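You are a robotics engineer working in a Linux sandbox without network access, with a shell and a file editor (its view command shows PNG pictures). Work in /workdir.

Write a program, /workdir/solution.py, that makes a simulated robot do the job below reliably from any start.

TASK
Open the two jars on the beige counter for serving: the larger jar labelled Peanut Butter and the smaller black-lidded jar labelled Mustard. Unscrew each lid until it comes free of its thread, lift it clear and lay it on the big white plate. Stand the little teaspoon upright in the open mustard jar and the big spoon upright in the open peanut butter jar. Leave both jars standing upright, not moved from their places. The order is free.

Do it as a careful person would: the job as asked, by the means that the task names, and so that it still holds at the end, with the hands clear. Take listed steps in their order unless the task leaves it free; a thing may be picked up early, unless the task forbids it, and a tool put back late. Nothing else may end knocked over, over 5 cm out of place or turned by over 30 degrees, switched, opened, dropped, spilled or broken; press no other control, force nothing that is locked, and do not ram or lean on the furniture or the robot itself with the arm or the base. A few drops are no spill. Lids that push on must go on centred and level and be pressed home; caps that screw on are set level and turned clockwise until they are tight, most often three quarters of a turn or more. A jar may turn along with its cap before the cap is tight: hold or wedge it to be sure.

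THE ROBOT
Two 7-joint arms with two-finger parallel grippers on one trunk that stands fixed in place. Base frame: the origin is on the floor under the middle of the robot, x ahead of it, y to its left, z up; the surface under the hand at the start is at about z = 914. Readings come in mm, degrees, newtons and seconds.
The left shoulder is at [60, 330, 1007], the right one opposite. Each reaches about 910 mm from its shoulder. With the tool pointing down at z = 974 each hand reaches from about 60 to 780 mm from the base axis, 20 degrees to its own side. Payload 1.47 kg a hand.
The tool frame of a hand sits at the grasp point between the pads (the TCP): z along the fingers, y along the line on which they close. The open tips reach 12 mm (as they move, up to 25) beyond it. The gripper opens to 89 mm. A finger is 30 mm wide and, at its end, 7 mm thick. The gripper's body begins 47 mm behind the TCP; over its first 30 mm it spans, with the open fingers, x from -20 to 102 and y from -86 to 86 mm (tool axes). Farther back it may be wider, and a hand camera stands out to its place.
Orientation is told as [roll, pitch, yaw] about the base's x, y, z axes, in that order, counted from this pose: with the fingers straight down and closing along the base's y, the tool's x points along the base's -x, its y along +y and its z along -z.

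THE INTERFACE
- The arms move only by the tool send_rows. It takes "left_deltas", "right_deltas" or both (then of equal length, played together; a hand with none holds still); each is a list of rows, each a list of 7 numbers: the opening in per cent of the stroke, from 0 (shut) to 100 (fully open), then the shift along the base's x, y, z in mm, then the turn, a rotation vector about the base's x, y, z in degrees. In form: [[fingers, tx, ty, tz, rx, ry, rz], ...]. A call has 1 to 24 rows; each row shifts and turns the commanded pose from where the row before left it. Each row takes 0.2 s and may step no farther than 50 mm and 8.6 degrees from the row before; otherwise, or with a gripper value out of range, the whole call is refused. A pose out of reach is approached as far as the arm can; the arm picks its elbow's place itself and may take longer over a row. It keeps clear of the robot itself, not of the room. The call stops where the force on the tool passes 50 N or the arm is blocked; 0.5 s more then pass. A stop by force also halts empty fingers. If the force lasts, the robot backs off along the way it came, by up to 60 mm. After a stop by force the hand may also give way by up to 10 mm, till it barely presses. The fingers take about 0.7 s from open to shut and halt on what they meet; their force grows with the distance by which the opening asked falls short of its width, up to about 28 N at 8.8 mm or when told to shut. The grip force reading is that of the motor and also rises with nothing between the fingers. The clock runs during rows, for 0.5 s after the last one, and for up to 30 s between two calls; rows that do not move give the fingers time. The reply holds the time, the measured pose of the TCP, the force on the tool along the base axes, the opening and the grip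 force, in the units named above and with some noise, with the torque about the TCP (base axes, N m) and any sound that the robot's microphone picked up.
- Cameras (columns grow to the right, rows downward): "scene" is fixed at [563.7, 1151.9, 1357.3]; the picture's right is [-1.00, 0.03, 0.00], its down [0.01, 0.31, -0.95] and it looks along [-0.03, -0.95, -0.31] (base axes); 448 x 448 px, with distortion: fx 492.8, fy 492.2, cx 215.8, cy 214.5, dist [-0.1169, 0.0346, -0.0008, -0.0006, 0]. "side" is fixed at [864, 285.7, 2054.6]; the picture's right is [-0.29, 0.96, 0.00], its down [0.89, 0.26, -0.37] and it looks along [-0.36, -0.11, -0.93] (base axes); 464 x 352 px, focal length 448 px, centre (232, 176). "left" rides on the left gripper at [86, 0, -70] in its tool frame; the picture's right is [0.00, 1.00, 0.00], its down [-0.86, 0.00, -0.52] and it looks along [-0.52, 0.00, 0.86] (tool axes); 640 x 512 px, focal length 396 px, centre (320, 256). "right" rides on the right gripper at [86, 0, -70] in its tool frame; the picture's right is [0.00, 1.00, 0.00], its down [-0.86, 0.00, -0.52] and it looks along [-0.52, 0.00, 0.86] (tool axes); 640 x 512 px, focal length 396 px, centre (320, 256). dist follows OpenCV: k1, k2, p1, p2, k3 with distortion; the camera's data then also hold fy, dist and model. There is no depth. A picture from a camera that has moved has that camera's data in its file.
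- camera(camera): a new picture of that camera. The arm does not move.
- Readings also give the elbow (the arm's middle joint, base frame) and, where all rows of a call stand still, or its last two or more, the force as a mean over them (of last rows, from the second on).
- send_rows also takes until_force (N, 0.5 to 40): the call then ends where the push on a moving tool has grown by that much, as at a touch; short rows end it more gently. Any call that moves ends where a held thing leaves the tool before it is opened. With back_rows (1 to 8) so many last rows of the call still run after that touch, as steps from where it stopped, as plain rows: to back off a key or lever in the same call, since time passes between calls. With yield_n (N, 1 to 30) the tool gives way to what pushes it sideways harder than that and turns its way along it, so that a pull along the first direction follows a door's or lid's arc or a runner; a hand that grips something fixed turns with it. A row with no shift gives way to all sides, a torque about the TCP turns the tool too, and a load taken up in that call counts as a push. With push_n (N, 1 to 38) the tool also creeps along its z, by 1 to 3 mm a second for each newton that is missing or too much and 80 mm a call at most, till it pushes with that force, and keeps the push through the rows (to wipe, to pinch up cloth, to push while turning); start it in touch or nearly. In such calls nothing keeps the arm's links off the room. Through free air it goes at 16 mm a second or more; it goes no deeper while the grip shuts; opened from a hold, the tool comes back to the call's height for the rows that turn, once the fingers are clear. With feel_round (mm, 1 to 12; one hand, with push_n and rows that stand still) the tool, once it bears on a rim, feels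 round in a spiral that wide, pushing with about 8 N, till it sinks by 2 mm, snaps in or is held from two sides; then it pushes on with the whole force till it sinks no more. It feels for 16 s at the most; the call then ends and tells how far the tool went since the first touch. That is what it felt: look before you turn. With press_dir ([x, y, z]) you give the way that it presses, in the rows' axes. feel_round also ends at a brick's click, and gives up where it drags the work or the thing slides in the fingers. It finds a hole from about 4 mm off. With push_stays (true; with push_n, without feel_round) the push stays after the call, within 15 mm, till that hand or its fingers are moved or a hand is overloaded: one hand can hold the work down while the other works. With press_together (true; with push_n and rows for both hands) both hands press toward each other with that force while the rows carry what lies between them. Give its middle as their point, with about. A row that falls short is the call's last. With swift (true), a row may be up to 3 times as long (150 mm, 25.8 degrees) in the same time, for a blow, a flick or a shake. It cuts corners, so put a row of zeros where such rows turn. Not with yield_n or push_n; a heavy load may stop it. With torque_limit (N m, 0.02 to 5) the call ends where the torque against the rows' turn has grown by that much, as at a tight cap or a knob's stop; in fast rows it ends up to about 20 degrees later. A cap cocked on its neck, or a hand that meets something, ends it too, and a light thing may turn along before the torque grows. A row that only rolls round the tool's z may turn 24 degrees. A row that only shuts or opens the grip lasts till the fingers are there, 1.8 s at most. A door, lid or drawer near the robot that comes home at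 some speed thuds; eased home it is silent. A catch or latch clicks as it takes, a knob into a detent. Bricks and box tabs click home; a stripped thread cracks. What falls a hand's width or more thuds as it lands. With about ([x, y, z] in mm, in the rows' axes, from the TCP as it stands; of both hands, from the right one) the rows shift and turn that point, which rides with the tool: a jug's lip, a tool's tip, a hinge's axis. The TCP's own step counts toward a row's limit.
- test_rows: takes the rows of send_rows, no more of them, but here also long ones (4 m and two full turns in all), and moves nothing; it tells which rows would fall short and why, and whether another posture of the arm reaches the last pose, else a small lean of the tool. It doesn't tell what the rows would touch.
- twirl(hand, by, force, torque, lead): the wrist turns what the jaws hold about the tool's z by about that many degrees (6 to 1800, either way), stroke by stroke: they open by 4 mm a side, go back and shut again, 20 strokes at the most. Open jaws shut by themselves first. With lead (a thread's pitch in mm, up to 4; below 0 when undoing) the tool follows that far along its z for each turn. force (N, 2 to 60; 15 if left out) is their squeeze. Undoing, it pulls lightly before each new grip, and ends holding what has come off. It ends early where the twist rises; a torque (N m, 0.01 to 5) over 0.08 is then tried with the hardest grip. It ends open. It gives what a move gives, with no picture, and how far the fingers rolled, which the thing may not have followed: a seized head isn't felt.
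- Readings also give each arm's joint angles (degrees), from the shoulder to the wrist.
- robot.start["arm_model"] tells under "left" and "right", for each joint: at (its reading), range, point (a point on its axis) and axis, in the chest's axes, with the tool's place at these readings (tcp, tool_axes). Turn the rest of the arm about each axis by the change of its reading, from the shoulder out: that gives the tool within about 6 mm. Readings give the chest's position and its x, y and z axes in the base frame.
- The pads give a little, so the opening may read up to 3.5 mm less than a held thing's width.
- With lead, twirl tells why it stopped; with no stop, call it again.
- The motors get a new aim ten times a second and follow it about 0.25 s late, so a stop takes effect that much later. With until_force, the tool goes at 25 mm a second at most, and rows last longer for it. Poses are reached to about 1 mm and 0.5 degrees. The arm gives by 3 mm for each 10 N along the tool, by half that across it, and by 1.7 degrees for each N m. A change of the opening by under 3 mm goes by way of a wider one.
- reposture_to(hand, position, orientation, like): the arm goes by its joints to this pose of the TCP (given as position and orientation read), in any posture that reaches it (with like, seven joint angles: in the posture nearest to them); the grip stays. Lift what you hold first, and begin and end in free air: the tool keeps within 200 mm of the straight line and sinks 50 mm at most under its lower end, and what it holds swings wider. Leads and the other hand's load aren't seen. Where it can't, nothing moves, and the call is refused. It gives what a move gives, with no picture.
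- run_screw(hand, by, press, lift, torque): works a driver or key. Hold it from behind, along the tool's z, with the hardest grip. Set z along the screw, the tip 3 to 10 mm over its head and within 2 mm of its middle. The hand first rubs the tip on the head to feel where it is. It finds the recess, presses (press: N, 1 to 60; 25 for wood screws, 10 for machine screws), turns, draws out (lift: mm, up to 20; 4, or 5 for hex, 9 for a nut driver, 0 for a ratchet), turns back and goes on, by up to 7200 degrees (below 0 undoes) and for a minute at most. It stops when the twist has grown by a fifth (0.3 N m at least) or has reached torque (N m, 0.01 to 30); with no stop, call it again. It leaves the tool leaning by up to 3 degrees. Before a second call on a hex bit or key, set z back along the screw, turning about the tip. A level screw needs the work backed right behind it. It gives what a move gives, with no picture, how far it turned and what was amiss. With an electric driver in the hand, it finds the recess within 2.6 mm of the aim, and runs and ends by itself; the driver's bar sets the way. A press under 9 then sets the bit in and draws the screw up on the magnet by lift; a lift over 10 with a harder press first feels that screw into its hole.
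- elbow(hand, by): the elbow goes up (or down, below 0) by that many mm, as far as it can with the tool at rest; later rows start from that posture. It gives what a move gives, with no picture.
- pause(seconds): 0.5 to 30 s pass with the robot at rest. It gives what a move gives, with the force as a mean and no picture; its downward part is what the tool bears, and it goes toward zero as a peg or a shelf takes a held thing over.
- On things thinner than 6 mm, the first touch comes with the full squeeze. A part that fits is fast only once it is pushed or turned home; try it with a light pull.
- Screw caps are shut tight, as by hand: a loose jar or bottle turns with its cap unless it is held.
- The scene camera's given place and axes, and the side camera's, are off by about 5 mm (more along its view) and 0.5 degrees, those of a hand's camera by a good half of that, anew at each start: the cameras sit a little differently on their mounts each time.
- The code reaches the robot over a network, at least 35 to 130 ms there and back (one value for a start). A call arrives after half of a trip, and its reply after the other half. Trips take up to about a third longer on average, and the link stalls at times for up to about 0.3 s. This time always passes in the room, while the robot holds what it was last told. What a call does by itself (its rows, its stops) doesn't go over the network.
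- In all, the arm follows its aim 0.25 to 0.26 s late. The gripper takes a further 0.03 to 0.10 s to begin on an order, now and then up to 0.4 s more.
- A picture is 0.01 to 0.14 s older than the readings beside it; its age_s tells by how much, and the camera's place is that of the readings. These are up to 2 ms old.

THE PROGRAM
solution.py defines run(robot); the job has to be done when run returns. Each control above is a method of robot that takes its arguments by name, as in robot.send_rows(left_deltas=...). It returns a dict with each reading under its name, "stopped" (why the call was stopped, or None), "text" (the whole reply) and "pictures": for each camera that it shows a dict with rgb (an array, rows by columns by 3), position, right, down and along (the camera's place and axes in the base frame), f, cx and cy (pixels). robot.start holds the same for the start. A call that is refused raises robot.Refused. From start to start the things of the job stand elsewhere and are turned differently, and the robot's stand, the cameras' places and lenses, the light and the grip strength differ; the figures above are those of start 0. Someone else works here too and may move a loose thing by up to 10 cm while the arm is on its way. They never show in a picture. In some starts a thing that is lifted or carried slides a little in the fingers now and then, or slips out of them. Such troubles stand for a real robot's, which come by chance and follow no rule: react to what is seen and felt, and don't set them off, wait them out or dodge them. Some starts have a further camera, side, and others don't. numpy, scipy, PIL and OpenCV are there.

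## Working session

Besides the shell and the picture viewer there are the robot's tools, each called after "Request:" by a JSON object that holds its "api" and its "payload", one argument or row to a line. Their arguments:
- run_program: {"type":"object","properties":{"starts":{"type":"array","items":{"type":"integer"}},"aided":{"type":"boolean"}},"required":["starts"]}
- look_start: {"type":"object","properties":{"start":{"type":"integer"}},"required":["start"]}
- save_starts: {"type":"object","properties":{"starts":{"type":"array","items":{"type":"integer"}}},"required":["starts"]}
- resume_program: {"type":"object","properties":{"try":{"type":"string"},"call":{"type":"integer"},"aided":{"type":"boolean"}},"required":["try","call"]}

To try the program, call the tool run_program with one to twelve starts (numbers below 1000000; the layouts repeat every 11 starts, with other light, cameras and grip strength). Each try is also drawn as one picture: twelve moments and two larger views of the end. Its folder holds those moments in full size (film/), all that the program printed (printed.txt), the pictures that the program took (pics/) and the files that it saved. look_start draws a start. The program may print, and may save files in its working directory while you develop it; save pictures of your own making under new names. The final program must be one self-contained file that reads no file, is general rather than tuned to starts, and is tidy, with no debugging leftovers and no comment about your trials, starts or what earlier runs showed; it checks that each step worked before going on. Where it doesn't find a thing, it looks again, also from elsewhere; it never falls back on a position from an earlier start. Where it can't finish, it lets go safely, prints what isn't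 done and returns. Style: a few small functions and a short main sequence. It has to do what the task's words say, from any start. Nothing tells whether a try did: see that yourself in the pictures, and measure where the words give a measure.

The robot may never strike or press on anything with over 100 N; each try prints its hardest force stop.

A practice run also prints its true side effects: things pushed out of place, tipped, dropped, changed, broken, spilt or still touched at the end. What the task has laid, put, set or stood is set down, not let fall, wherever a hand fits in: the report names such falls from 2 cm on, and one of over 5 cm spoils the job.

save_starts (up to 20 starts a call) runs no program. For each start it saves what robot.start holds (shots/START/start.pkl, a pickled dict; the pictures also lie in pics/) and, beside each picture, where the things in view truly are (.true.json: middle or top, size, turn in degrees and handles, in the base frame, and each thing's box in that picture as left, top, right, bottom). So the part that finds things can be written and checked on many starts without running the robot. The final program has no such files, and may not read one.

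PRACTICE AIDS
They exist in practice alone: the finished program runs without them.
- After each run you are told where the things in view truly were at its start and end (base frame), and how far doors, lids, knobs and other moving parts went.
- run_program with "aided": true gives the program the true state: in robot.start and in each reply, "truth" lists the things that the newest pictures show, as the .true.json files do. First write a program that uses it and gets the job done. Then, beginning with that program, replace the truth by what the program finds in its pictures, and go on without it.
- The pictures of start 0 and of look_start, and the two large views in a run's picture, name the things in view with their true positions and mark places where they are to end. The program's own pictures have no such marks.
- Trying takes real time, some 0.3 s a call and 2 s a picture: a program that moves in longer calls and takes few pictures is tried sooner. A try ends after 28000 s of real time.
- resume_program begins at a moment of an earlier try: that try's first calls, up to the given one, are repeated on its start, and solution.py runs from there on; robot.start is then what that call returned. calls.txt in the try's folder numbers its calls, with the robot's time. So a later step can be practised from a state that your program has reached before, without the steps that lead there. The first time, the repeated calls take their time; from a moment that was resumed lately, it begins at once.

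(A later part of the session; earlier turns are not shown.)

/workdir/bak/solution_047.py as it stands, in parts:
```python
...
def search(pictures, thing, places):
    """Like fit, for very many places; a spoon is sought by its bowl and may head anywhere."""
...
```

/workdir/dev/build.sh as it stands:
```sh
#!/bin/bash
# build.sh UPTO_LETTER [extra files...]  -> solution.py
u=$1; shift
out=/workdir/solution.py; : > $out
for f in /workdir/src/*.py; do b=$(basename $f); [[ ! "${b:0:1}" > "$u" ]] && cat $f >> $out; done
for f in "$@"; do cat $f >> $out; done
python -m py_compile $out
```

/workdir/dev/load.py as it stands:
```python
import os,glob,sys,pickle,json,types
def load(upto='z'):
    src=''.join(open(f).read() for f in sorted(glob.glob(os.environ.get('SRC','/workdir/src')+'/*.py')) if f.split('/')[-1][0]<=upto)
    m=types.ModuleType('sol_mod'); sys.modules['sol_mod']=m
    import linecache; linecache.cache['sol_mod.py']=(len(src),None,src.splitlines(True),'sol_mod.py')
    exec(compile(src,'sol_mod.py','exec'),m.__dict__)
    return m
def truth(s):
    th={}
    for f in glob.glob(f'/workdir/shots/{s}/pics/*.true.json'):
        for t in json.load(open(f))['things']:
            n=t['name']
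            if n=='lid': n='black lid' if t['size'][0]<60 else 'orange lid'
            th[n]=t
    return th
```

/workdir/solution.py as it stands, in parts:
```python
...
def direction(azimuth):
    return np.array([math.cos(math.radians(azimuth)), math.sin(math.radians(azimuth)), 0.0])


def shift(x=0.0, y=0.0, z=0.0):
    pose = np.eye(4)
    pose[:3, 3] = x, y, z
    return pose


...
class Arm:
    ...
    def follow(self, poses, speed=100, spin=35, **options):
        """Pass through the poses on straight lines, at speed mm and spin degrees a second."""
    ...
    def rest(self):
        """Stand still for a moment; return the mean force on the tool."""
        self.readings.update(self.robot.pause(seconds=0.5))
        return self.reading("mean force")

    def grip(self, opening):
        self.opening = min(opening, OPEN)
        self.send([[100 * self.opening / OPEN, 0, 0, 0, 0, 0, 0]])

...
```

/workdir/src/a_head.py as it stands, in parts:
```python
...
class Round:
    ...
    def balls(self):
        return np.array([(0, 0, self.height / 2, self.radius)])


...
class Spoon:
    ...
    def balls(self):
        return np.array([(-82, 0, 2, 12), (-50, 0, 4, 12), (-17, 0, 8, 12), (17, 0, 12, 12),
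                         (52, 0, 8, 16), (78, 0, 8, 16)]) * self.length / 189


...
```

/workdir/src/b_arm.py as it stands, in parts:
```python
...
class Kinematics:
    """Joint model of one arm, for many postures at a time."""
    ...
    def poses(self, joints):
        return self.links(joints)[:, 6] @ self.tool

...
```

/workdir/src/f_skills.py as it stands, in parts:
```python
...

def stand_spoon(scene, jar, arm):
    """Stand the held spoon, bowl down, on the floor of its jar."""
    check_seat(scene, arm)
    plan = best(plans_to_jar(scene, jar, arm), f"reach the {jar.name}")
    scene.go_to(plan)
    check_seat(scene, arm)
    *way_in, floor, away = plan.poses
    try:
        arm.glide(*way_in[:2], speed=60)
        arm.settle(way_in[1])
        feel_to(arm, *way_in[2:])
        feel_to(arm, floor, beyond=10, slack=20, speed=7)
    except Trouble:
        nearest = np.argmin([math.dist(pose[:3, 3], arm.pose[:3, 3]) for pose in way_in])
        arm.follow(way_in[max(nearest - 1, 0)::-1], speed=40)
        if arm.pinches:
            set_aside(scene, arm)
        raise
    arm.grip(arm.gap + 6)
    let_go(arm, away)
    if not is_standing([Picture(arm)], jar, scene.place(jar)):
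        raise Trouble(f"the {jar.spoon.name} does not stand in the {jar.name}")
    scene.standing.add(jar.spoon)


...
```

View /workdir/runs/053_start302/film.png

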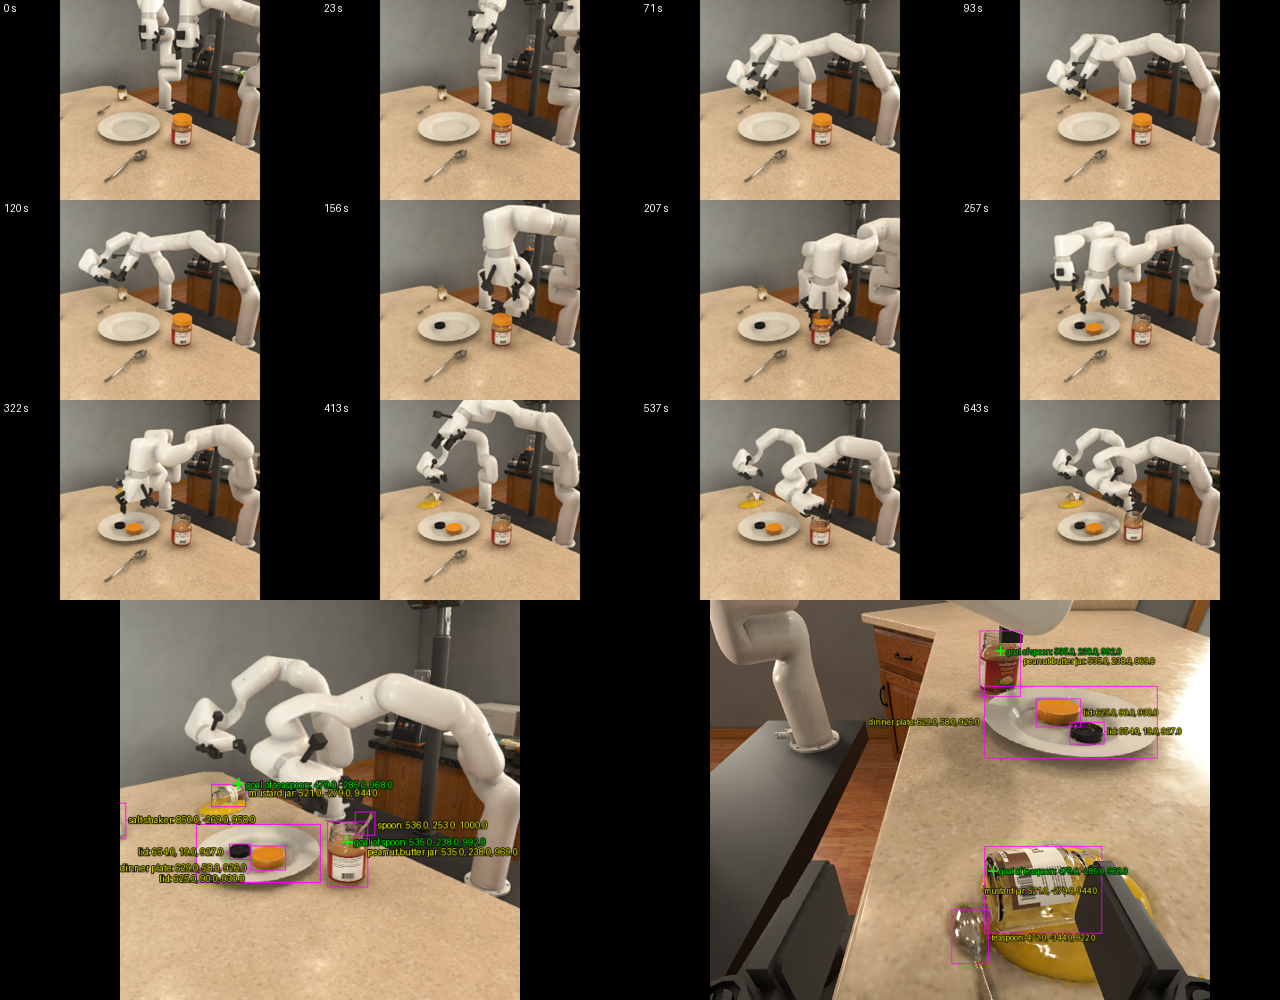

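```bash
cd /workdir; cat dev/fake.py; ls runs/053_start307/pics; cat runs/053_start307/pics/$(ls runs/053_start307/pics | grep right.json | tail -1) | head -c 700
```

```text
"""kinematic stand-in for the robot, to test the planning on many layouts"""
import sys,time,math,io,contextlib; sys.path.insert(0,'/workdir/dev')
from load import *
S=load('g'); import numpy as np
from scipy.spatial.transform import Rotation as Rot
ns=dict(S.__dict__); exec(open('/workdir/dev/aided.py').read(),ns); S.truth_places=ns['truth_places']
exec(open('/workdir/dev/trace.py').read(),S.__dict__)
class Fake:
    class Refused(Exception): pass
    def __init__(s,st,places):
        s.start=st; s.K={h:S.Kinematics(st,h) for h in('left','right')}; s.q={h:np.array(st[h+'_joint angles']) for h in s.K}
        s.cmd={h:s.K[h].poses(s.q[h][None])[0] for h in s.K}; s.gap={h:89. for h in s.K}; s.t=0; s.worst=99; s.high=0; s.lim=99; s.calls=0; s.places=places; s.near=min(374,min(p.x for p in places.values())-46)
    def out(s):
        s.calls+=1; d={'stopped':None,'time':s.t}
        for h in s.K:
            P=s.K[h].poses(s.q[h][None])[0]
            d.update({h+'_position':P[:3,3],h+'_orientation':Rot.from_matrix(P[:3,:3]@S.TOOL_DOWN).as_euler('xyz',degrees=True),h+'_joint angles':s.q[h],h+'_finger_gap':s.gap[h],h+'_mean force':[0,0,0],h+'_finger_force':20,h+'_moment':[0,0,0],h+'_wrist_force':[0,0,0]})
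        return d
    def check(s):
        d=S.distance_between(*[s.K[h].balls(s.q[h][None],s.gap[h]) for h in s.K])[0,0]; 
        if d<s.worst:
            import inspect; s.worst=d; s.where=[f'{f.function}:{f.lineno}' for f in inspect.stack()[2:9] if 'sol_mod' in f.filename][1:] if d<5 else getattr(s,'where','')
        for a in SC[-1].arms if SC else ():
            if a.hold: s.high=max(s.high,S.carried(a,s.K[a.side].poses(s.q[a.side][None]))[0,2]-914)
        for h in s.K:
            l=np.minimum(s.q[h]-s.K[h].limits[:,0],s.K[h].limits[:,1]-s.q[h]).min()
            if l<min(3,s.lim):
                import inspect; s.where=(h,s.q[h].round(),[f'{f.function}:{f.lineno}' for f in inspect.stack()[2:9] if 'sol_mod' in f.filename][1:])
            s.lim=min(s.lim,l)
    def send_rows(s,left_deltas=None,right_deltas=None,**k):
        h='left' if left_deltas else 'right'
        for r in left_deltas or right_deltas:
            assert np.linalg.norm(r[1:4])<=50 and np.linalg.norm(r[4:])<=8.6 and 0<=r[0]<=100,r
            c=s.cmd[h].copy(); c[:3,3]+=r[1:4]; c[:3,:3]=Rot.from_rotvec(r[4:],degrees=True).as_matrix()@c[:3,:3]; s.cmd[h]=c
            s.q[h]=s.K[h].solve(s.q[h][None],c[None],3)[0][0]; s.t+=.2
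            if r[0]>0: s.gap[h]=r[0]*.89
            s.check()
        s.t+=.6; return s.out()
    def reposture_to(s,hand,position,orientation,like):
        q0=s.q[hand]; s.t+=.6+np.abs(like-q0).max()/50
        for f in np.linspace(0,1,12): s.q[hand]=q0+(np.array(like)-q0)*f; s.check()
        s.cmd[hand]=s.K[hand].poses(s.q[hand][None])[0]; return s.out()
    def pause(s,seconds): s.t+=seconds; return s.out()
def close_on(arm,hold): arm.opening=0; arm.robot.gap[arm.side]=hold.width; arm.grip(0)
S.close_on=close_on
_feel=S.feel_to
S.feel_to=lambda arm,*poses,beyond=0,slack=4,speed=20:_feel(arm,*poses,slack=slack)
S.has_sagged=lambda arm:False
def ttf(arm,lid,stroke):
    for i in range(5):
        if i: arm.grip(arm.gap+14); arm.glide(*stroke[::-1],spin=40)
        close_on(arm,lid); arm.glide(*stroke[1:],spin=30)
S.turn_till_free=ttf
S.Picture=lambda arm,**k:arm
S.find_near=lambda p,t,place:place
S.find_grip=lambda p,arm:arm.hold.grip
S.is_standing=lambda *a:True
SC=[]
_i=S.Scene.__init__
def ini(self,r): _i(self,r); SC.append(self)
S.Scene.__init__=ini
_sv=S.Scene.survey
def sv(self): self.old=dict(self.places); _sv(self)
S.Scene.survey=sv
NEAR={}
S.find_edges=lambda pics: np.array([(-1,0,pics[0].robot.near),(1,0,-1000),(0,1,-700),(0,-1,-700)],float)
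S.find_all=lambda pics,edges,loose: SC[-1].old or {S.SHAKER:S.Place(2000,0)}|dict(pics[0].robot.places)
SHK={0:(682,-200),4:(850,-35)}
def layout(seed):
    s=seed%11; th=truth(s)
    if s+11<20: th.update({k:v for k,v in truth(s+11).items() if k not in th})
    P=S.truth_places(th.values())
    if s in SHK: P[S.SHAKER]=S.Place(*SHK[s])
    if seed>=11:
        rng=np.random.default_rng(seed); sc=S.Scene.__new__(S.Scene); sc.places=P; sc.standing=set(); sc.arms=()
        for k in rng.permutation(5)[:3]:
            t=[S.MUSTARD,S.PEANUT,S.PLATE,S.MUSTARD.spoon,S.PEANUT.spoon][k]
            for _ in range(30):
                n=P[t].moved(rng.uniform(30,100),rng.uniform(0,360),rng.uniform(-180,180) if k>2 else 0)
                if sc.room_for(t,n,getattr(t,'lid',None))>35 and 330<n.x<900:
                    P[t]=n
                    if k<2: P[t.lid]=n._replace(height=t.lid_seat)
                    break
    return pickle.load(open(f'/workdir/shots/{seed%20}/start.pkl','rb')),P
if __name__=='__main__':
    import warnings; warnings.simplefilter('ignore')
    verbose='-v' in sys.argv
    for seed in [int(a) for a in sys.argv[1:] if a!='-v']:
        S.RNG=np.random.default_rng(seed); st,P=layout(seed); r=Fake(st,P); buf=io.StringIO(); t=time.process_time()
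        with contextlib.redirect_stdout(buf):
            try: S.run(r)
            except S.Trouble as e: print('Trouble FINAL',e)
        sc=SC[-1]; txt=buf.getvalue()
        print('seed',seed,'lids',[sc.on_plate(j.lid) for j in S.JARS],'spoons',len(sc.standing),'time %.0f calls %d cpu %.0f armroom %.0f limit %.0f'%(r.t,r.calls,time.process_time()-t,r.worst,r.lim),r.where,'high %.0f'%r.high,[l[10:l.index('>')] for l in txt.splitlines() if l.startswith('   to jar')],'aside',txt.count('set_aside'),'shift',txt.count('shift_spoon'),dict(S.Counter(l[9:] for l in txt.splitlines() if l.startswith('Trouble'))),flush=True)
        if verbose: print({k.name:np.round(v).tolist() for k,v in P.items()}); print('\n'.join(l for l in txt.splitlines() if 'stroke' not in l))
000_left.json
000_left.png
000_right.json
000_right.png
000_scene.json
000_scene.png
000_side.json
000_side.png
009_left.json
009_left.png
014_right.json
014_right.png
018_left.json
018_left.png
021_right.json
021_right.png
025_right.json
025_right.png
028_right.json
028_right.png
{"position": [630.1, -0.2, 1384.4], "right": [-0.0037, -1.0, -0.0029], "down": [-0.9779, 0.0042, -0.2088], "along": [0.2088, 0.0021, -0.9779], "f": 395.9, "cx": 320.0, "cy": 256.0, "age_s": 0.115}
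```

View /workdir/runs/053_start307/film.png

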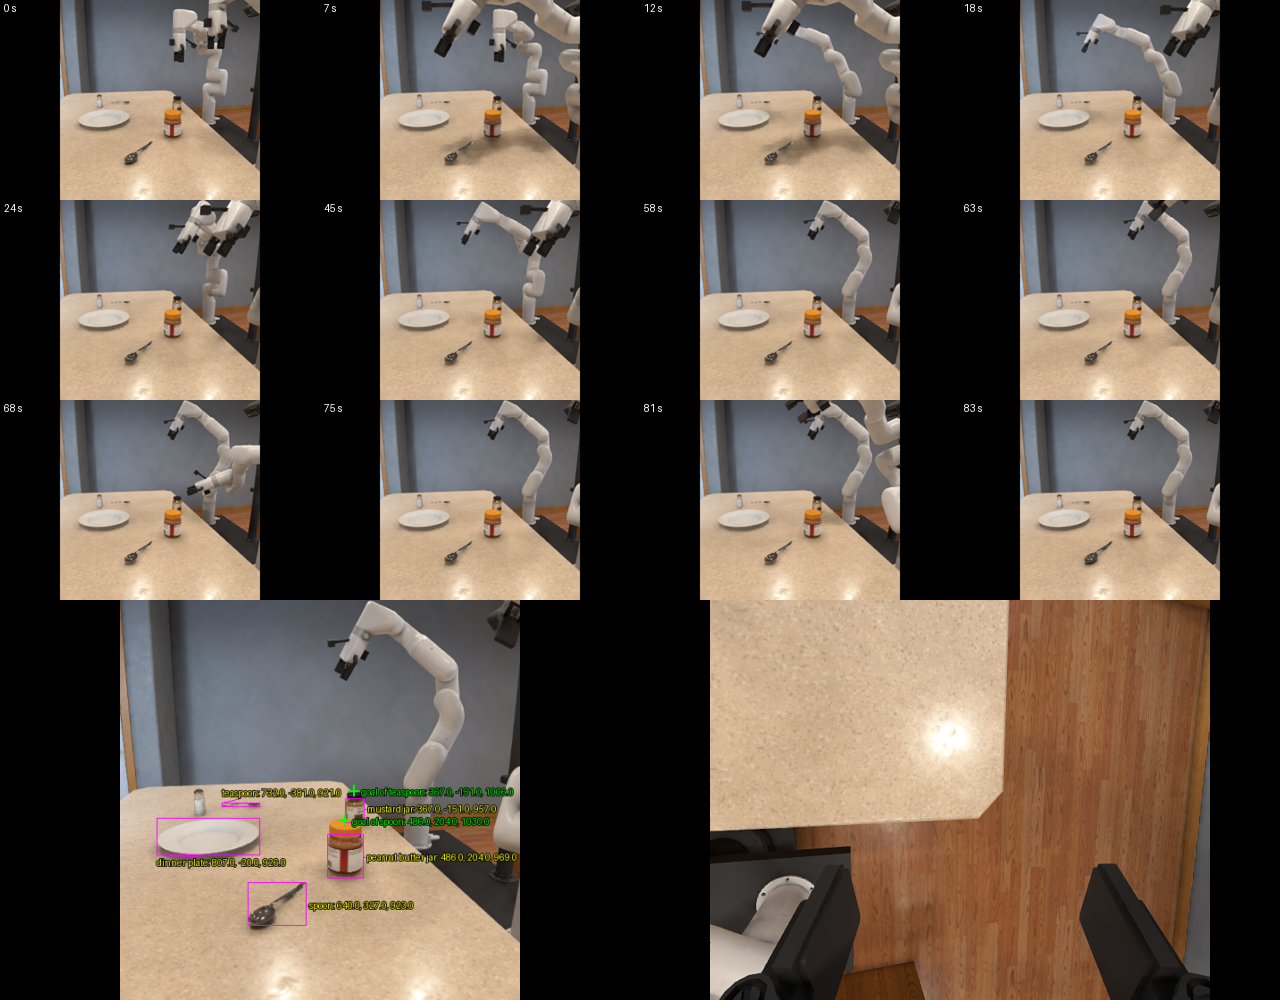

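```bash
cd /workdir; grep -c "another posture" runs/*/printed.txt | grep -v ":0"; export OMP_NUM_THREADS=1 OPENBLAS_NUM_THREADS=1; PYTHONPATH=dev python - <<'E'
import glob,re,pickle,numpy as np
from load import *
S=load('g')
st=pickle.load(open('shots/10/start.pkl','rb')); K={s:S.Kinematics(st,s) for s in('left','right')}
print(K['left'].limits.T, st['left_joint angles'], st['right_joint angles'])
for f in sorted(glob.glob('runs/*/printed.txt')):
    for l in open(f):
        m=re.match(r'\s+swing off (\w+) \[(.*?)\] \[(.*?)\]',l)
        if m:
            q,d=[np.array(x.split(),float) for x in m.groups()[1:]]
            if np.abs(d).max()>40: print(f[5:18],m[1],q,d,K[m[1]].poses(q[None])[0,:3,3].round())
for a,b in [([51,-17,-8,73,-3,124,-138],[-13,23,5,44,3,82,-8]),([-26,-34,2,105,13,81,-22],[45,-13,-11,105,58,1,-37]),([-33,-25,-1,75,-1,100,-39],[5,-16,-5,85,34,60,-36]),([-33,-26,-1,76,-1,100,-39],[-7,-14,8,82,25,59,-48]),([-33,-26,-1,76,-1,100,-39],[-95,-38,45,77,80,89,-68]),([-26,-34,2,105,13,81,-22],[138,-39,-57,82,90,-44,-110])]:
    w=np.linspace(a,b,9); p=K['left'].poses(w)[:,:3,3]; c,r=K['left'].balls(w,89)
    print(np.linalg.norm(p-np.linspace(p[0],p[-1],9),axis=1).max().round(),p[:,2].round(),'top',(c[...,2]+r).max(1).round(), c[-1][np.argmax(c[-1,:,2]+r)].round())
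print({k:v['position'] for k,v in st['pictures'].items()})
E
grep -c REFUSED runs/05[01]*/printed.txt
```

```text
runs/052_start307/printed.txt:2
runs/052_start310/printed.txt:2
runs/053_start307/printed.txt:2
runs/050_start102/printed.txt:0
runs/050_start103/printed.txt:0
runs/050_start104/printed.txt:1
runs/050_start203/printed.txt:2
runs/050_start206/printed.txt:1
runs/050_start207/printed.txt:1
runs/050_start208/printed.txt:2
runs/051_start4/printed.txt:0
runs/051_start6/printed.txt:0
runs/051_start9/printed.txt:0Traceback (most recent call last):
  File "<stdin>", line 3, in <module>
  File "/workdir/dev/load.py", line 6, in load
    exec(compile(src,'sol_mod.py','exec'),m.__dict__)
    ~~~~^^^^^^^^^^^^^^^^^^^^^^^^^^^^^^^^^^^^^^^^^^^^^
  File "sol_mod.py", line 16, in <module>
    import cv2
ModuleNotFoundError: No module named 'cv2'
```

```bash
cd /workdir; export OMP_NUM_THREADS=1 OPENBLAS_NUM_THREADS=1; python - <<'E'
import sys; sys.path.insert(0,'dev')
import glob,re,pickle,numpy as np
from load import *
S=load('g')
st=pickle.load(open('shots/10/start.pkl','rb')); K={s:S.Kinematics(st,s) for s in('left','right')}
print(K['left'].limits.T, st['left_joint angles'], st['right_joint angles'])
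for f in sorted(glob.glob('runs/*/printed.txt')):
    for l in open(f):
        m=re.match(r'\s+swing off (\w+) \[(.*?)\] \[(.*?)\]',l)
        if m:
            q,d=[np.array(x.split(),float) for x in m.groups()[1:]]
            if np.abs(d).max()>40: print(f[5:18],m[1],q,d,K[m[1]].poses(q[None])[0,:3,3].round())
for a,b in [([51,-17,-8,73,-3,124,-138],[-13,23,5,44,3,82,-8]),([-26,-34,2,105,13,81,-22],[45,-13,-11,105,58,1,-37]),([-33,-25,-1,75,-1,100,-39],[5,-16,-5,85,34,60,-36]),([-33,-26,-1,76,-1,100,-39],[-7,-14,8,82,25,59,-48]),([-33,-26,-1,76,-1,100,-39],[-95,-38,45,77,80,89,-68]),([-26,-34,2,105,13,81,-22],[138,-39,-57,82,90,-44,-110])]:
    w=np.linspace(a,b,9); p=K['left'].poses(w)[:,:3,3]; c,r=K['left'].balls(w,89)
    print(np.linalg.norm(p-np.linspace(p[0],p[-1],9),axis=1).max().round(),p[:,2].round(),'top',(c[...,2]+r).max(1).round(), c[-1][np.argmax(c[-1,:,2]+r)].round())
print({k:v['position'] for k,v in st['pictures'].items()})
E
for s in 307 310; do cat runs/052_start$s/pics/000_s*.json | cut -c1-300; echo; done
```

```text
[[-175. -116. -175.   -3. -175.  -95. -175.]
 [ 175.  118.  175.  181.  175.  178.  175.]] [38.8, -15.6, 2.3, 80.0, 0.7, 115.5, -138.6] [61.7, -13.8, -23.2, 79.9, -5.9, 112.7, -143.2]
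021_start3/pr right [ 11.  -3.   5. 140.   2. -47.  -1.] [113. -54. -77.  -6.  29. -18. -77.] [ 614. -179. 1181.]
021_start4/pr left [ -9. -54.  32. 160.  35. -10.  -8.] [ 14.  11.  -2. -10.  49. -12. -50.] [ 457.  230. 1209.]
042_start103/ left [-31. -14.  15. 108. -49.  -7.  40.] [-90. -30.  37. -21. -25. -45.  73.] [ 637.  391. 1400.]
042_start103/ left [-45. -11.  -8.  80. -34.  37. -22.] [ 87. -22. -42.  -4. -54.  29.  16.] [ 337.  799. 1516.]
042_start103/ left [-58.   2. -15.  84. -66. -25.  -5.] [ 96. -24. -72.  -7. -49.  20.  24.] [ 386.  841. 1482.]
103.0 [1310. 1313. 1314. 1313. 1311. 1307. 1303. 1297. 1290.] top [1604. 1606. 1606. 1602. 1596. 1587. 1576. 1563. 1547.] [ 561.  422. 1505.]
72.0 [1286. 1308. 1332. 1355. 1376. 1391. 1400. 1401. 1394.] top [1546. 1544. 1540. 1531. 1520. 1521. 1523. 1517. 1504.] [ 545.  139. 1482.]
40.0 [1398. 1400. 1403. 1407. 1411. 1416. 1422. 1427. 1432.] top [1659. 1654. 1649. 1642. 1635. 1627. 1617. 1607. 1595.] [ 369.  366. 1553.]
42.0 [1397. 1400. 1404. 1408. 1412. 1416. 1420. 1424. 1427.] top [1657. 1654. 1650. 1645. 1639. 1632. 1624. 1616. 1606.] [ 373.  326. 1564.]
41.0 [1397. 1409. 1421. 1430. 1436. 1439. 1440. 1437. 1433.] top [1657. 1663. 1665. 1665. 1661. 1654. 1643. 1628. 1610.] [ 370.  322. 1568.]
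281.0 [1286. 1385. 1487. 1571. 1620. 1622. 1579. 1499. 1398.] top [1546. 1577. 1617. 1677. 1700. 1687. 1645. 1583. 1518.] [ 358.  172. 1476.]
{'scene': array([ 507.7,  908.2, 1524.4]), 'right': array([ 275.9, -149.4, 1330.7]), 'left': array([ 213.8,  112.7, 1342.3]), 'side': array([ 719.7,  105.4, 2098.4])}
{"position": [680.4, 963.7, 1289.1], "right": [-0.9867, 0.1624, 0.0], "down": [0.0389, 0.2366, -0.9708], "along": [-0.1577, -0.9579, -0.2397], "f": 419.2, "cx": 215.8, "cy": 214.5, "fy": 418.7, "dist": [-0.1169, 0.0346, -0.0008, -0.0006, 0], "model": "radial", "age_s": 0.119}{"position": [511.0, 179

{"position": [1337.1, 316.3, 1271.5], "right": [-0.4577, 0.8891, 0.0], "down": [0.1994, 0.1027, -0.9745], "along": [-0.8664, -0.4461, -0.2243], "f": 374.6, "cx": 215.8, "cy": 214.5, "fy": 374.1, "dist": [-0.1169, 0.0346, -0.0008, -0.0006, 0], "model": "radial", "age_s": 0.109}{"position": [335.3, -2
```

```bash
cd /workdir; python - <<'E'
import glob,json,re
seen={}
for f in sorted(glob.glob('runs/*/pics/000_s*.json')+glob.glob('shots/*/pics/000_s*e.json')):
    if 'true' in f: continue
    s=int(re.search(r'(?:start|shots/)(\d+)',f)[1]); seen.setdefault(s,{})[f.split('_')[-1][:-5]]=[round(x) for x in json.load(open(f))['position']]
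for s in sorted(seen): print(s,seen[s])
E
grep -c "another posture" bak/solution_047.py; grep -c REFUSED runs/04*/printed.txt | grep -v ":0"
```

```text
0 {'scene': [564, 1152, 1357], 'side': [864, 286, 2055]}
1 {'scene': [822, -793, 1448], 'side': [779, 395, 2085]}
2 {'scene': [327, -985, 1410], 'side': [641, -152, 2064]}
3 {'scene': [985, -792, 1399], 'side': [529, 204, 2136]}
4 {'scene': [265, -545, 1440], 'side': [682, -63, 2001]}
5 {'scene': [665, 879, 1336], 'side': [766, -2, 2022]}
6 {'scene': [989, 1065, 1632], 'side': [404, -22, 2042]}
7 {'scene': [1314, -1398, 1402], 'side': [395, 56, 2090]}
8 {'scene': [496, 860, 1370], 'side': [568, 154, 2073]}
9 {'scene': [1020, -802, 1479], 'side': [572, -205, 2084]}
10 {'scene': [508, 908, 1524], 'side': [720, 105, 2098]}
11 {'scene': [110, 1075, 1302], 'side': [180, 295, 2058]}
12 {'scene': [984, -715, 1467], 'side': [804, 8, 2108]}
13 {'scene': [820, -961, 1376], 'side': [488, -317, 2050]}
14 {'scene': [866, -854, 1336], 'side': [527, -250, 2078]}
15 {'scene': [409, -630, 1289], 'side': [917, -51, 1959]}
16 {'scene': [816, 856, 1270], 'side': [325, 194, 2004]}
17 {'scene': [579, 1230, 1388], 'side': [577, -61, 2051]}
18 {'scene': [991, -707, 1383], 'side': [676, 4, 2082]}
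19 {'scene': [284, 803, 1449], 'side': [825, -130, 2054]}
300 {'scene': [983, -1127, 1560], 'side': [602, -227, 2086]}
301 {'scene': [476, -1008, 1347], 'side': [350, 291, 1980]}
302 {'scene': [1039, 731, 1345], 'side': [506, 335, 1986]}
303 {'scene': [751, 813, 1479], 'side': [646, 314, 1987]}
304 {'scene': [745, -790, 1442], 'side': [526, 26, 2097]}
305 {'scene': [397, 813, 1486], 'side': [640, 82, 2082]}
306 {'scene': [1352, -485, 1405], 'side': [638, -48, 2094]}
307 {'scene': [680, 964, 1289], 'side': [511, 180, 2106]}
308 {'scene': [36, 987, 1468], 'side': [443, 8, 2103]}
309 {'scene': [1416, 568, 1325], 'side': [359, 435, 2096]}
310 {'scene': [1337, 316, 1272], 'side': [335, -267, 2043]}
1
runs/041_start108/printed.txt:1
runs/046_start3/printed.txt:4
runs/049_start204/printed.txt:2
runs/049_start207/printed.txt:1
```

```bash
cd /workdir; export OMP_NUM_THREADS=1 OPENBLAS_NUM_THREADS=1; python - <<'E'
p='src/f_skills.py'; s=open(p).read()
old='''def stand_spoon(scene, jar, arm):
'''
new='''def ease_off(arm, azimuth):
    """Draw back till a spoon no longer presses on the rim, lest its foot skid when it is let go."""
    for _ in range(6):
        if arm.rest() @ direction(azimuth) > -0.6:
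            return
        arm.follow([shift(*-direction(azimuth)) @ arm.commanded])


def stand_spoon(scene, jar, arm):
'''
assert s.count(old)==1; s=s.replace(old,new)
old='''    arm.grip(arm.gap + 6)
'''
assert s.count(old)==1; s=s.replace(old,'    ease_off(arm, plan.choice[0])\n'+old)
open(p,'w').write(s)
E
dev/build.sh g; awk 'length>100' solution.py; diff bak/solution_052.py solution.py; python dev/fake.py 5; cp solution.py bak/solution_054.py
```

```text
1396a1397,1404
> def ease_off(arm, azimuth):
>     """Draw back till a spoon no longer presses on the rim, lest its foot skid when it is let go."""
>     for _ in range(6):
>         if arm.rest() @ direction(azimuth) > -0.6:
>             return
>         arm.follow([shift(*-direction(azimuth)) @ arm.commanded])
> 
> 
1414a1423
>     ease_off(arm, plan.choice[0])
seed 5 lids [True, True] spoons 2 time 266 calls 159 cpu 23 armroom 16 limit 24  high 152 [] aside 0 shift 1 {}
```

Request:
{"api": "run_program", "payload": {
  "starts": [400,401,402,403,404,405,406,407,408,409,410]
}}

```text
start 400: the program ran to its end; ended at 389 s after 226 calls; force stops 0; side effects: none; picture: runs/054_start400/film.png
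truly, at the start (base frame, mm): peanut butter jar middle [564.0, 266.0, 969.0], turned -27.0 degrees; dinner plate middle [879.0, 240.0, 926.0], turned 161.0 degrees; mustard jar middle [533.0, 101.0, 957.0], turned -16.0 degrees; teaspoon middle [573.0, -97.0, 921.0], turned 12.0 degrees; spoon middle [521.0, 456.0, 923.0], turned -90.0 degrees; lid middle [533.0, 101.0, 997.0], turned -16.0 degrees; lid middle [564.0, 266.0, 1017.0], turned -27.0 degrees
truly, at the end (base frame, mm): peanut butter jar middle [567.0, 266.0, 969.0], turned -26.0 degrees; dinner plate middle [879.0, 240.0, 926.0], turned 161.0 degrees; mustard jar middle [533.0, 103.0, 957.0], turned -16.0 degrees; teaspoon middle [546.0, 113.0, 987.0], turned -148.0 degrees; spoon middle [583.0, 242.0, 1011.0], turned 125.0 degrees
truly, parts that move: utensil drawer slides from 0 (shut) to 380 (open) mm: 0 at the start, 0 to 0 on the way, 0 at the end; cutlery drawer slides from 0 (shut) to 380 (open) mm: 0 at the start, 0 to 0 on the way, 0 at the end; towel drawer slides from 0 (shut) to 380 (open) mm: 0 at the start, 0 to 0 on the way, 0 at the end
The job is done.

start 401: the program ran to its end; ended at 458 s after 249 calls; force stops 0; side effects: none; picture: runs/054_start401/film.png
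truly, at the start (base frame, mm): peanut butter jar middle [531.0, 279.0, 969.0], turned 26.0 degrees; dinner plate middle [629.0, 58.0, 926.0], turned 178.0 degrees; mustard jar middle [455.0, -295.0, 957.0], turned -136.0 degrees; teaspoon middle [618.0, -211.0, 921.0], turned 37.0 degrees; spoon middle [772.0, 266.0, 923.0], turned -168.0 degrees; lid middle [455.0, -295.0, 997.0], turned -136.0 degrees; lid middle [531.0, 279.0, 1017.0], turned 26.0 degrees
truly, at the end (base frame, mm): peanut butter jar middle [530.0, 282.0, 969.0], turned 27.0 degrees; dinner plate middle [629.0, 58.0, 926.0], turned 178.0 degrees; mustard jar middle [457.0, -293.0, 957.0], turned -137.0 degrees; teaspoon middle [461.0, -308.0, 987.0], turned 100.0 degrees; spoon middle [537.0, 309.0, 1011.0], turned -103.0 degrees
The job is done.

start 402: the program ran to its end; ended at 501 s after 272 calls; force stops 0; side effects: none; picture: runs/054_start402/film.png
truly, at the start (base frame, mm): peanut butter jar middle [511.0, 193.0, 969.0], turned -5.0 degrees; dinner plate middle [728.0, 90.0, 926.0], turned 173.0 degrees; mustard jar middle [452.0, -124.0, 957.0], turned -133.0 degrees; teaspoon middle [708.0, -306.0, 921.0], turned 76.0 degrees; spoon middle [555.0, 311.0, 923.0], turned -18.0 degrees; lid middle [452.0, -124.0, 997.0], turned -133.0 degrees; lid middle [511.0, 193.0, 1017.0], turned -5.0 degrees
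truly, at the end (base frame, mm): peanut butter jar middle [511.0, 191.0, 969.0], turned -5.0 degrees; dinner plate middle [728.0, 90.0, 926.0], turned 173.0 degrees; mustard jar middle [451.0, -125.0, 957.0], turned -132.0 degrees; teaspoon middle [454.0, -133.0, 984.0], turned 147.0 degrees; spoon middle [527.0, 215.0, 1011.0], turned -129.0 degrees
Trouble: the right hand did not get through: stopped in row 7 (right hand): the held thing left the tool; the commanded pose is now the measured one
The job is done.

start 403: the program ran to its end; ended at 537 s after 292 calls; force stops 0; side effects: none; picture: runs/054_start403/film.png
truly, at the start (base frame, mm): peanut butter jar middle [399.0, 120.0, 969.0], turned 19.0 degrees; dinner plate middle [759.0, 125.0, 926.0], turned 85.0 degrees; mustard jar middle [385.0, -58.0, 957.0], turned 2.0 degrees; teaspoon middle [572.0, -247.0, 921.0], turned -25.0 degrees; spoon middle [788.0, 434.0, 923.0], turned 14.0 degrees; lid middle [399.0, 120.0, 1017.0], turned 19.0 degrees; lid middle [385.0, -58.0, 997.0], turned 2.0 degrees
truly, at the end (base frame, mm): peanut butter jar middle [400.0, 120.0, 969.0], turned 19.0 degrees; dinner plate middle [759.0, 125.0, 926.0], turned 85.0 degrees; mustard jar middle [383.0, -56.0, 957.0], turned 3.0 degrees; teaspoon middle [396.0, -64.0, 987.0], turned 159.0 degrees; spoon middle [425.0, 135.0, 1011.0], turned -149.0 degrees
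Trouble: the left hand has no proper hold of the big spoon
The job is done.

start 404: the program ran to its end; ended at 425 s after 248 calls; force stops 0; side effects: none; picture: runs/054_start404/film.png
truly, at the start (base frame, mm): peanut butter jar middle [601.0, -205.0, 969.0], turned -135.0 degrees; dinner plate middle [681.0, 91.0, 926.0], turned 8.0 degrees; mustard jar middle [473.0, -172.0, 957.0], turned -168.0 degrees; teaspoon middle [446.0, -499.0, 921.0], turned 150.0 degrees; spoon middle [611.0, 340.0, 923.0], turned -25.0 degrees; lid middle [473.0, -172.0, 997.0], turned -168.0 degrees; lid middle [601.0, -205.0, 1017.0], turned -135.0 degrees
truly, at the end (base frame, mm): peanut butter jar middle [601.0, -206.0, 969.0], turned -135.0 degrees; dinner plate middle [682.0, 90.0, 926.0], turned 8.0 degrees; mustard jar middle [471.0, -173.0, 957.0], turned -168.0 degrees; teaspoon middle [478.0, -186.0, 986.0], turned 121.0 degrees; spoon middle [600.0, -178.0, 1011.0], turned -89.0 degrees
The job is done.

start 405: the program ran to its end; ended at 419 s after 235 calls; force stops 0; side effects: none; picture: runs/054_start405/film.png
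truly, at the start (base frame, mm): peanut butter jar middle [377.0, 4.0, 969.0], turned 139.0 degrees; dinner plate middle [822.0, 30.0, 926.0], turned -90.0 degrees; mustard jar middle [585.0, -318.0, 957.0], turned 150.0 degrees; teaspoon middle [685.0, -426.0, 921.0], turned 16.0 degrees; spoon middle [522.0, 292.0, 923.0], turned -129.0 degrees; lid middle [377.0, 4.0, 1017.0], turned 139.0 degrees
truly, at the end (base frame, mm): peanut butter jar middle [377.0, 6.0, 969.0], turned 141.0 degrees; dinner plate middle [822.0, 30.0, 926.0], turned -90.0 degrees; mustard jar middle [583.0, -320.0, 957.0], turned 150.0 degrees; teaspoon middle [586.0, -332.0, 985.0], turned 107.0 degrees; spoon middle [405.0, 13.0, 1011.0], turned -167.0 degrees
truly, parts that move: utensil drawer slides from 0 (shut) to 380 (open) mm: 0 at the start, 0 to 0 on the way, 0 at the end
The job is done.

start 406: the program ran to its end; ended at 527 s after 295 calls; force stops 0; side effects: none; picture: runs/054_start406/film.png
truly, at the start (base frame, mm): peanut butter jar middle [486.0, 204.0, 969.0], turned -17.0 degrees; dinner plate middle [807.0, -20.0, 926.0], turned -90.0 degrees; mustard jar middle [367.0, -151.0, 957.0], turned -129.0 degrees; teaspoon middle [732.0, -381.0, 921.0], turned 168.0 degrees; spoon middle [640.0, 327.0, 923.0], turned 54.0 degrees; lid middle [367.0, -151.0, 997.0], turned -129.0 degrees; lid middle [486.0, 204.0, 1017.0], turned -17.0 degrees
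truly, at the end (base frame, mm): peanut butter jar middle [486.0, 204.0, 969.0], turned -16.0 degrees; dinner plate middle [808.0, -21.0, 926.0], turned -90.0 degrees; mustard jar middle [366.0, -151.0, 957.0], turned -128.0 degrees; teaspoon middle [374.0, -159.0, 986.0], turned 175.0 degrees; spoon middle [472.0, 179.0, 1011.0], turned 61.0 degrees
Trouble: the right hand has no proper hold of the teaspoon
The job is done.

start 407: the program ran to its end; ended at 606 s after 325 calls; force stops 0; side effects: none; picture: runs/054_start407/film.png
truly, at the start (base frame, mm): peanut butter jar middle [521.0, 149.0, 969.0], turned -130.0 degrees; dinner plate middle [736.0, 91.0, 926.0], turned 0.0 degrees; mustard jar middle [407.0, -148.0, 957.0], turned 129.0 degrees; teaspoon middle [487.0, -46.0, 921.0], turned 21.0 degrees; spoon middle [629.0, 481.0, 923.0], turned 67.0 degrees; lid middle [407.0, -148.0, 997.0], turned 129.0 degrees; lid middle [521.0, 149.0, 1017.0], turned -130.0 degrees
truly, at the end (base frame, mm): peanut butter jar middle [522.0, 148.0, 969.0], turned -127.0 degrees; dinner plate middle [736.0, 91.0, 926.0], turned 0.0 degrees; mustard jar middle [405.0, -146.0, 957.0], turned 129.0 degrees; teaspoon middle [420.0, -150.0, 987.0], turned 160.0 degrees; spoon middle [514.0, 121.0, 1011.0], turned 88.0 degrees
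Trouble: the left arm was stopped: stopped (left hand): the held thing left the tool; the commanded pose is now the measured one
Trouble: the big spoon is not where it was taken to be
The job is done.

start 408: the program ran to its end; ended at 437 s after 254 calls; force stops 0; side effects: none; picture: runs/054_start408/film.png
truly, at the start (base frame, mm): peanut butter jar middle [651.0, 298.0, 969.0], turned 156.0 degrees; dinner plate middle [689.0, 30.0, 926.0], turned -110.0 degrees; mustard jar middle [423.0, -221.0, 957.0], turned 6.0 degrees; teaspoon middle [565.0, -275.0, 921.0], turned 46.0 degrees; spoon middle [801.0, 497.0, 923.0], turned -90.0 degrees; lid middle [423.0, -221.0, 997.0], turned 6.0 degrees
truly, at the end (base frame, mm): peanut butter jar middle [650.0, 299.0, 969.0], turned 157.0 degrees; dinner plate middle [689.0, 30.0, 926.0], turned -110.0 degrees; mustard jar middle [424.0, -219.0, 957.0], turned 6.0 degrees; teaspoon middle [427.0, -235.0, 987.0], turned 107.0 degrees; spoon middle [658.0, 326.0, 1011.0], turned -99.0 degrees
The job is done.

start 409: the program ran to its end; ended at 593 s after 306 calls; force stops 0; side effects: none; picture: runs/054_start409/film.png
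truly, at the start (base frame, mm): peanut butter jar middle [351.0, -162.0, 969.0], turned 34.0 degrees; dinner plate middle [751.0, 63.0, 926.0], turned 77.0 degrees; mustard jar middle [392.0, -295.0, 957.0], turned 21.0 degrees; teaspoon middle [630.0, -485.0, 921.0], turned 171.0 degrees; spoon middle [536.0, 195.0, 923.0], turned 104.0 degrees; lid middle [351.0, -162.0, 1017.0], turned 34.0 degrees; lid middle [392.0, -295.0, 997.0], turned 21.0 degrees
truly, at the end (base frame, mm): peanut butter jar middle [351.0, -164.0, 969.0], turned 35.0 degrees; dinner plate middle [751.0, 61.0, 926.0], turned 77.0 degrees; mustard jar middle [393.0, -293.0, 957.0], turned 21.0 degrees; teaspoon middle [388.0, -278.0, 987.0], turned -74.0 degrees; spoon middle [336.0, -188.0, 1012.0], turned 59.0 degrees
truly, parts that move: utensil drawer slides from 0 (shut) to 380 (open) mm: 0 at the start, 0 to 0 on the way, 0 at the end; towel drawer slides from 0 (shut) to 380 (open) mm: 0 at the start, 0 to 0 on the way, 0 at the end
Trouble: the left hand did not get through: None
Trouble: the left arm took another posture than was planned
Trouble: the right arm took another posture than was planned
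The job is done.

start 410: the program ran to its end; ended at 524 s after 295 calls; force stops 0; side effects: none; picture: runs/054_start410/film.png
truly, at the start (base frame, mm): peanut butter jar middle [547.0, 302.0, 969.0], turned -29.0 degrees; dinner plate middle [797.0, 179.0, 926.0], turned 81.0 degrees; mustard jar middle [642.0, -176.0, 957.0], turned -12.0 degrees; teaspoon middle [419.0, -318.0, 921.0], turned 35.0 degrees; spoon middle [517.0, 549.0, 923.0], turned 10.0 degrees; lid middle [547.0, 302.0, 1017.0], turned -29.0 degrees; lid middle [642.0, -176.0, 997.0], turned -12.0 degrees
truly, at the end (base frame, mm): peanut butter jar middle [550.0, 285.0, 969.0], turned 127.0 degrees; dinner plate middle [797.0, 179.0, 926.0], turned 81.0 degrees; mustard jar middle [641.0, -176.0, 957.0], turned -11.0 degrees; teaspoon middle [644.0, -189.0, 986.0], turned 104.0 degrees; spoon middle [557.0, 312.0, 1011.0], turned -105.0 degrees
The job is done.
```

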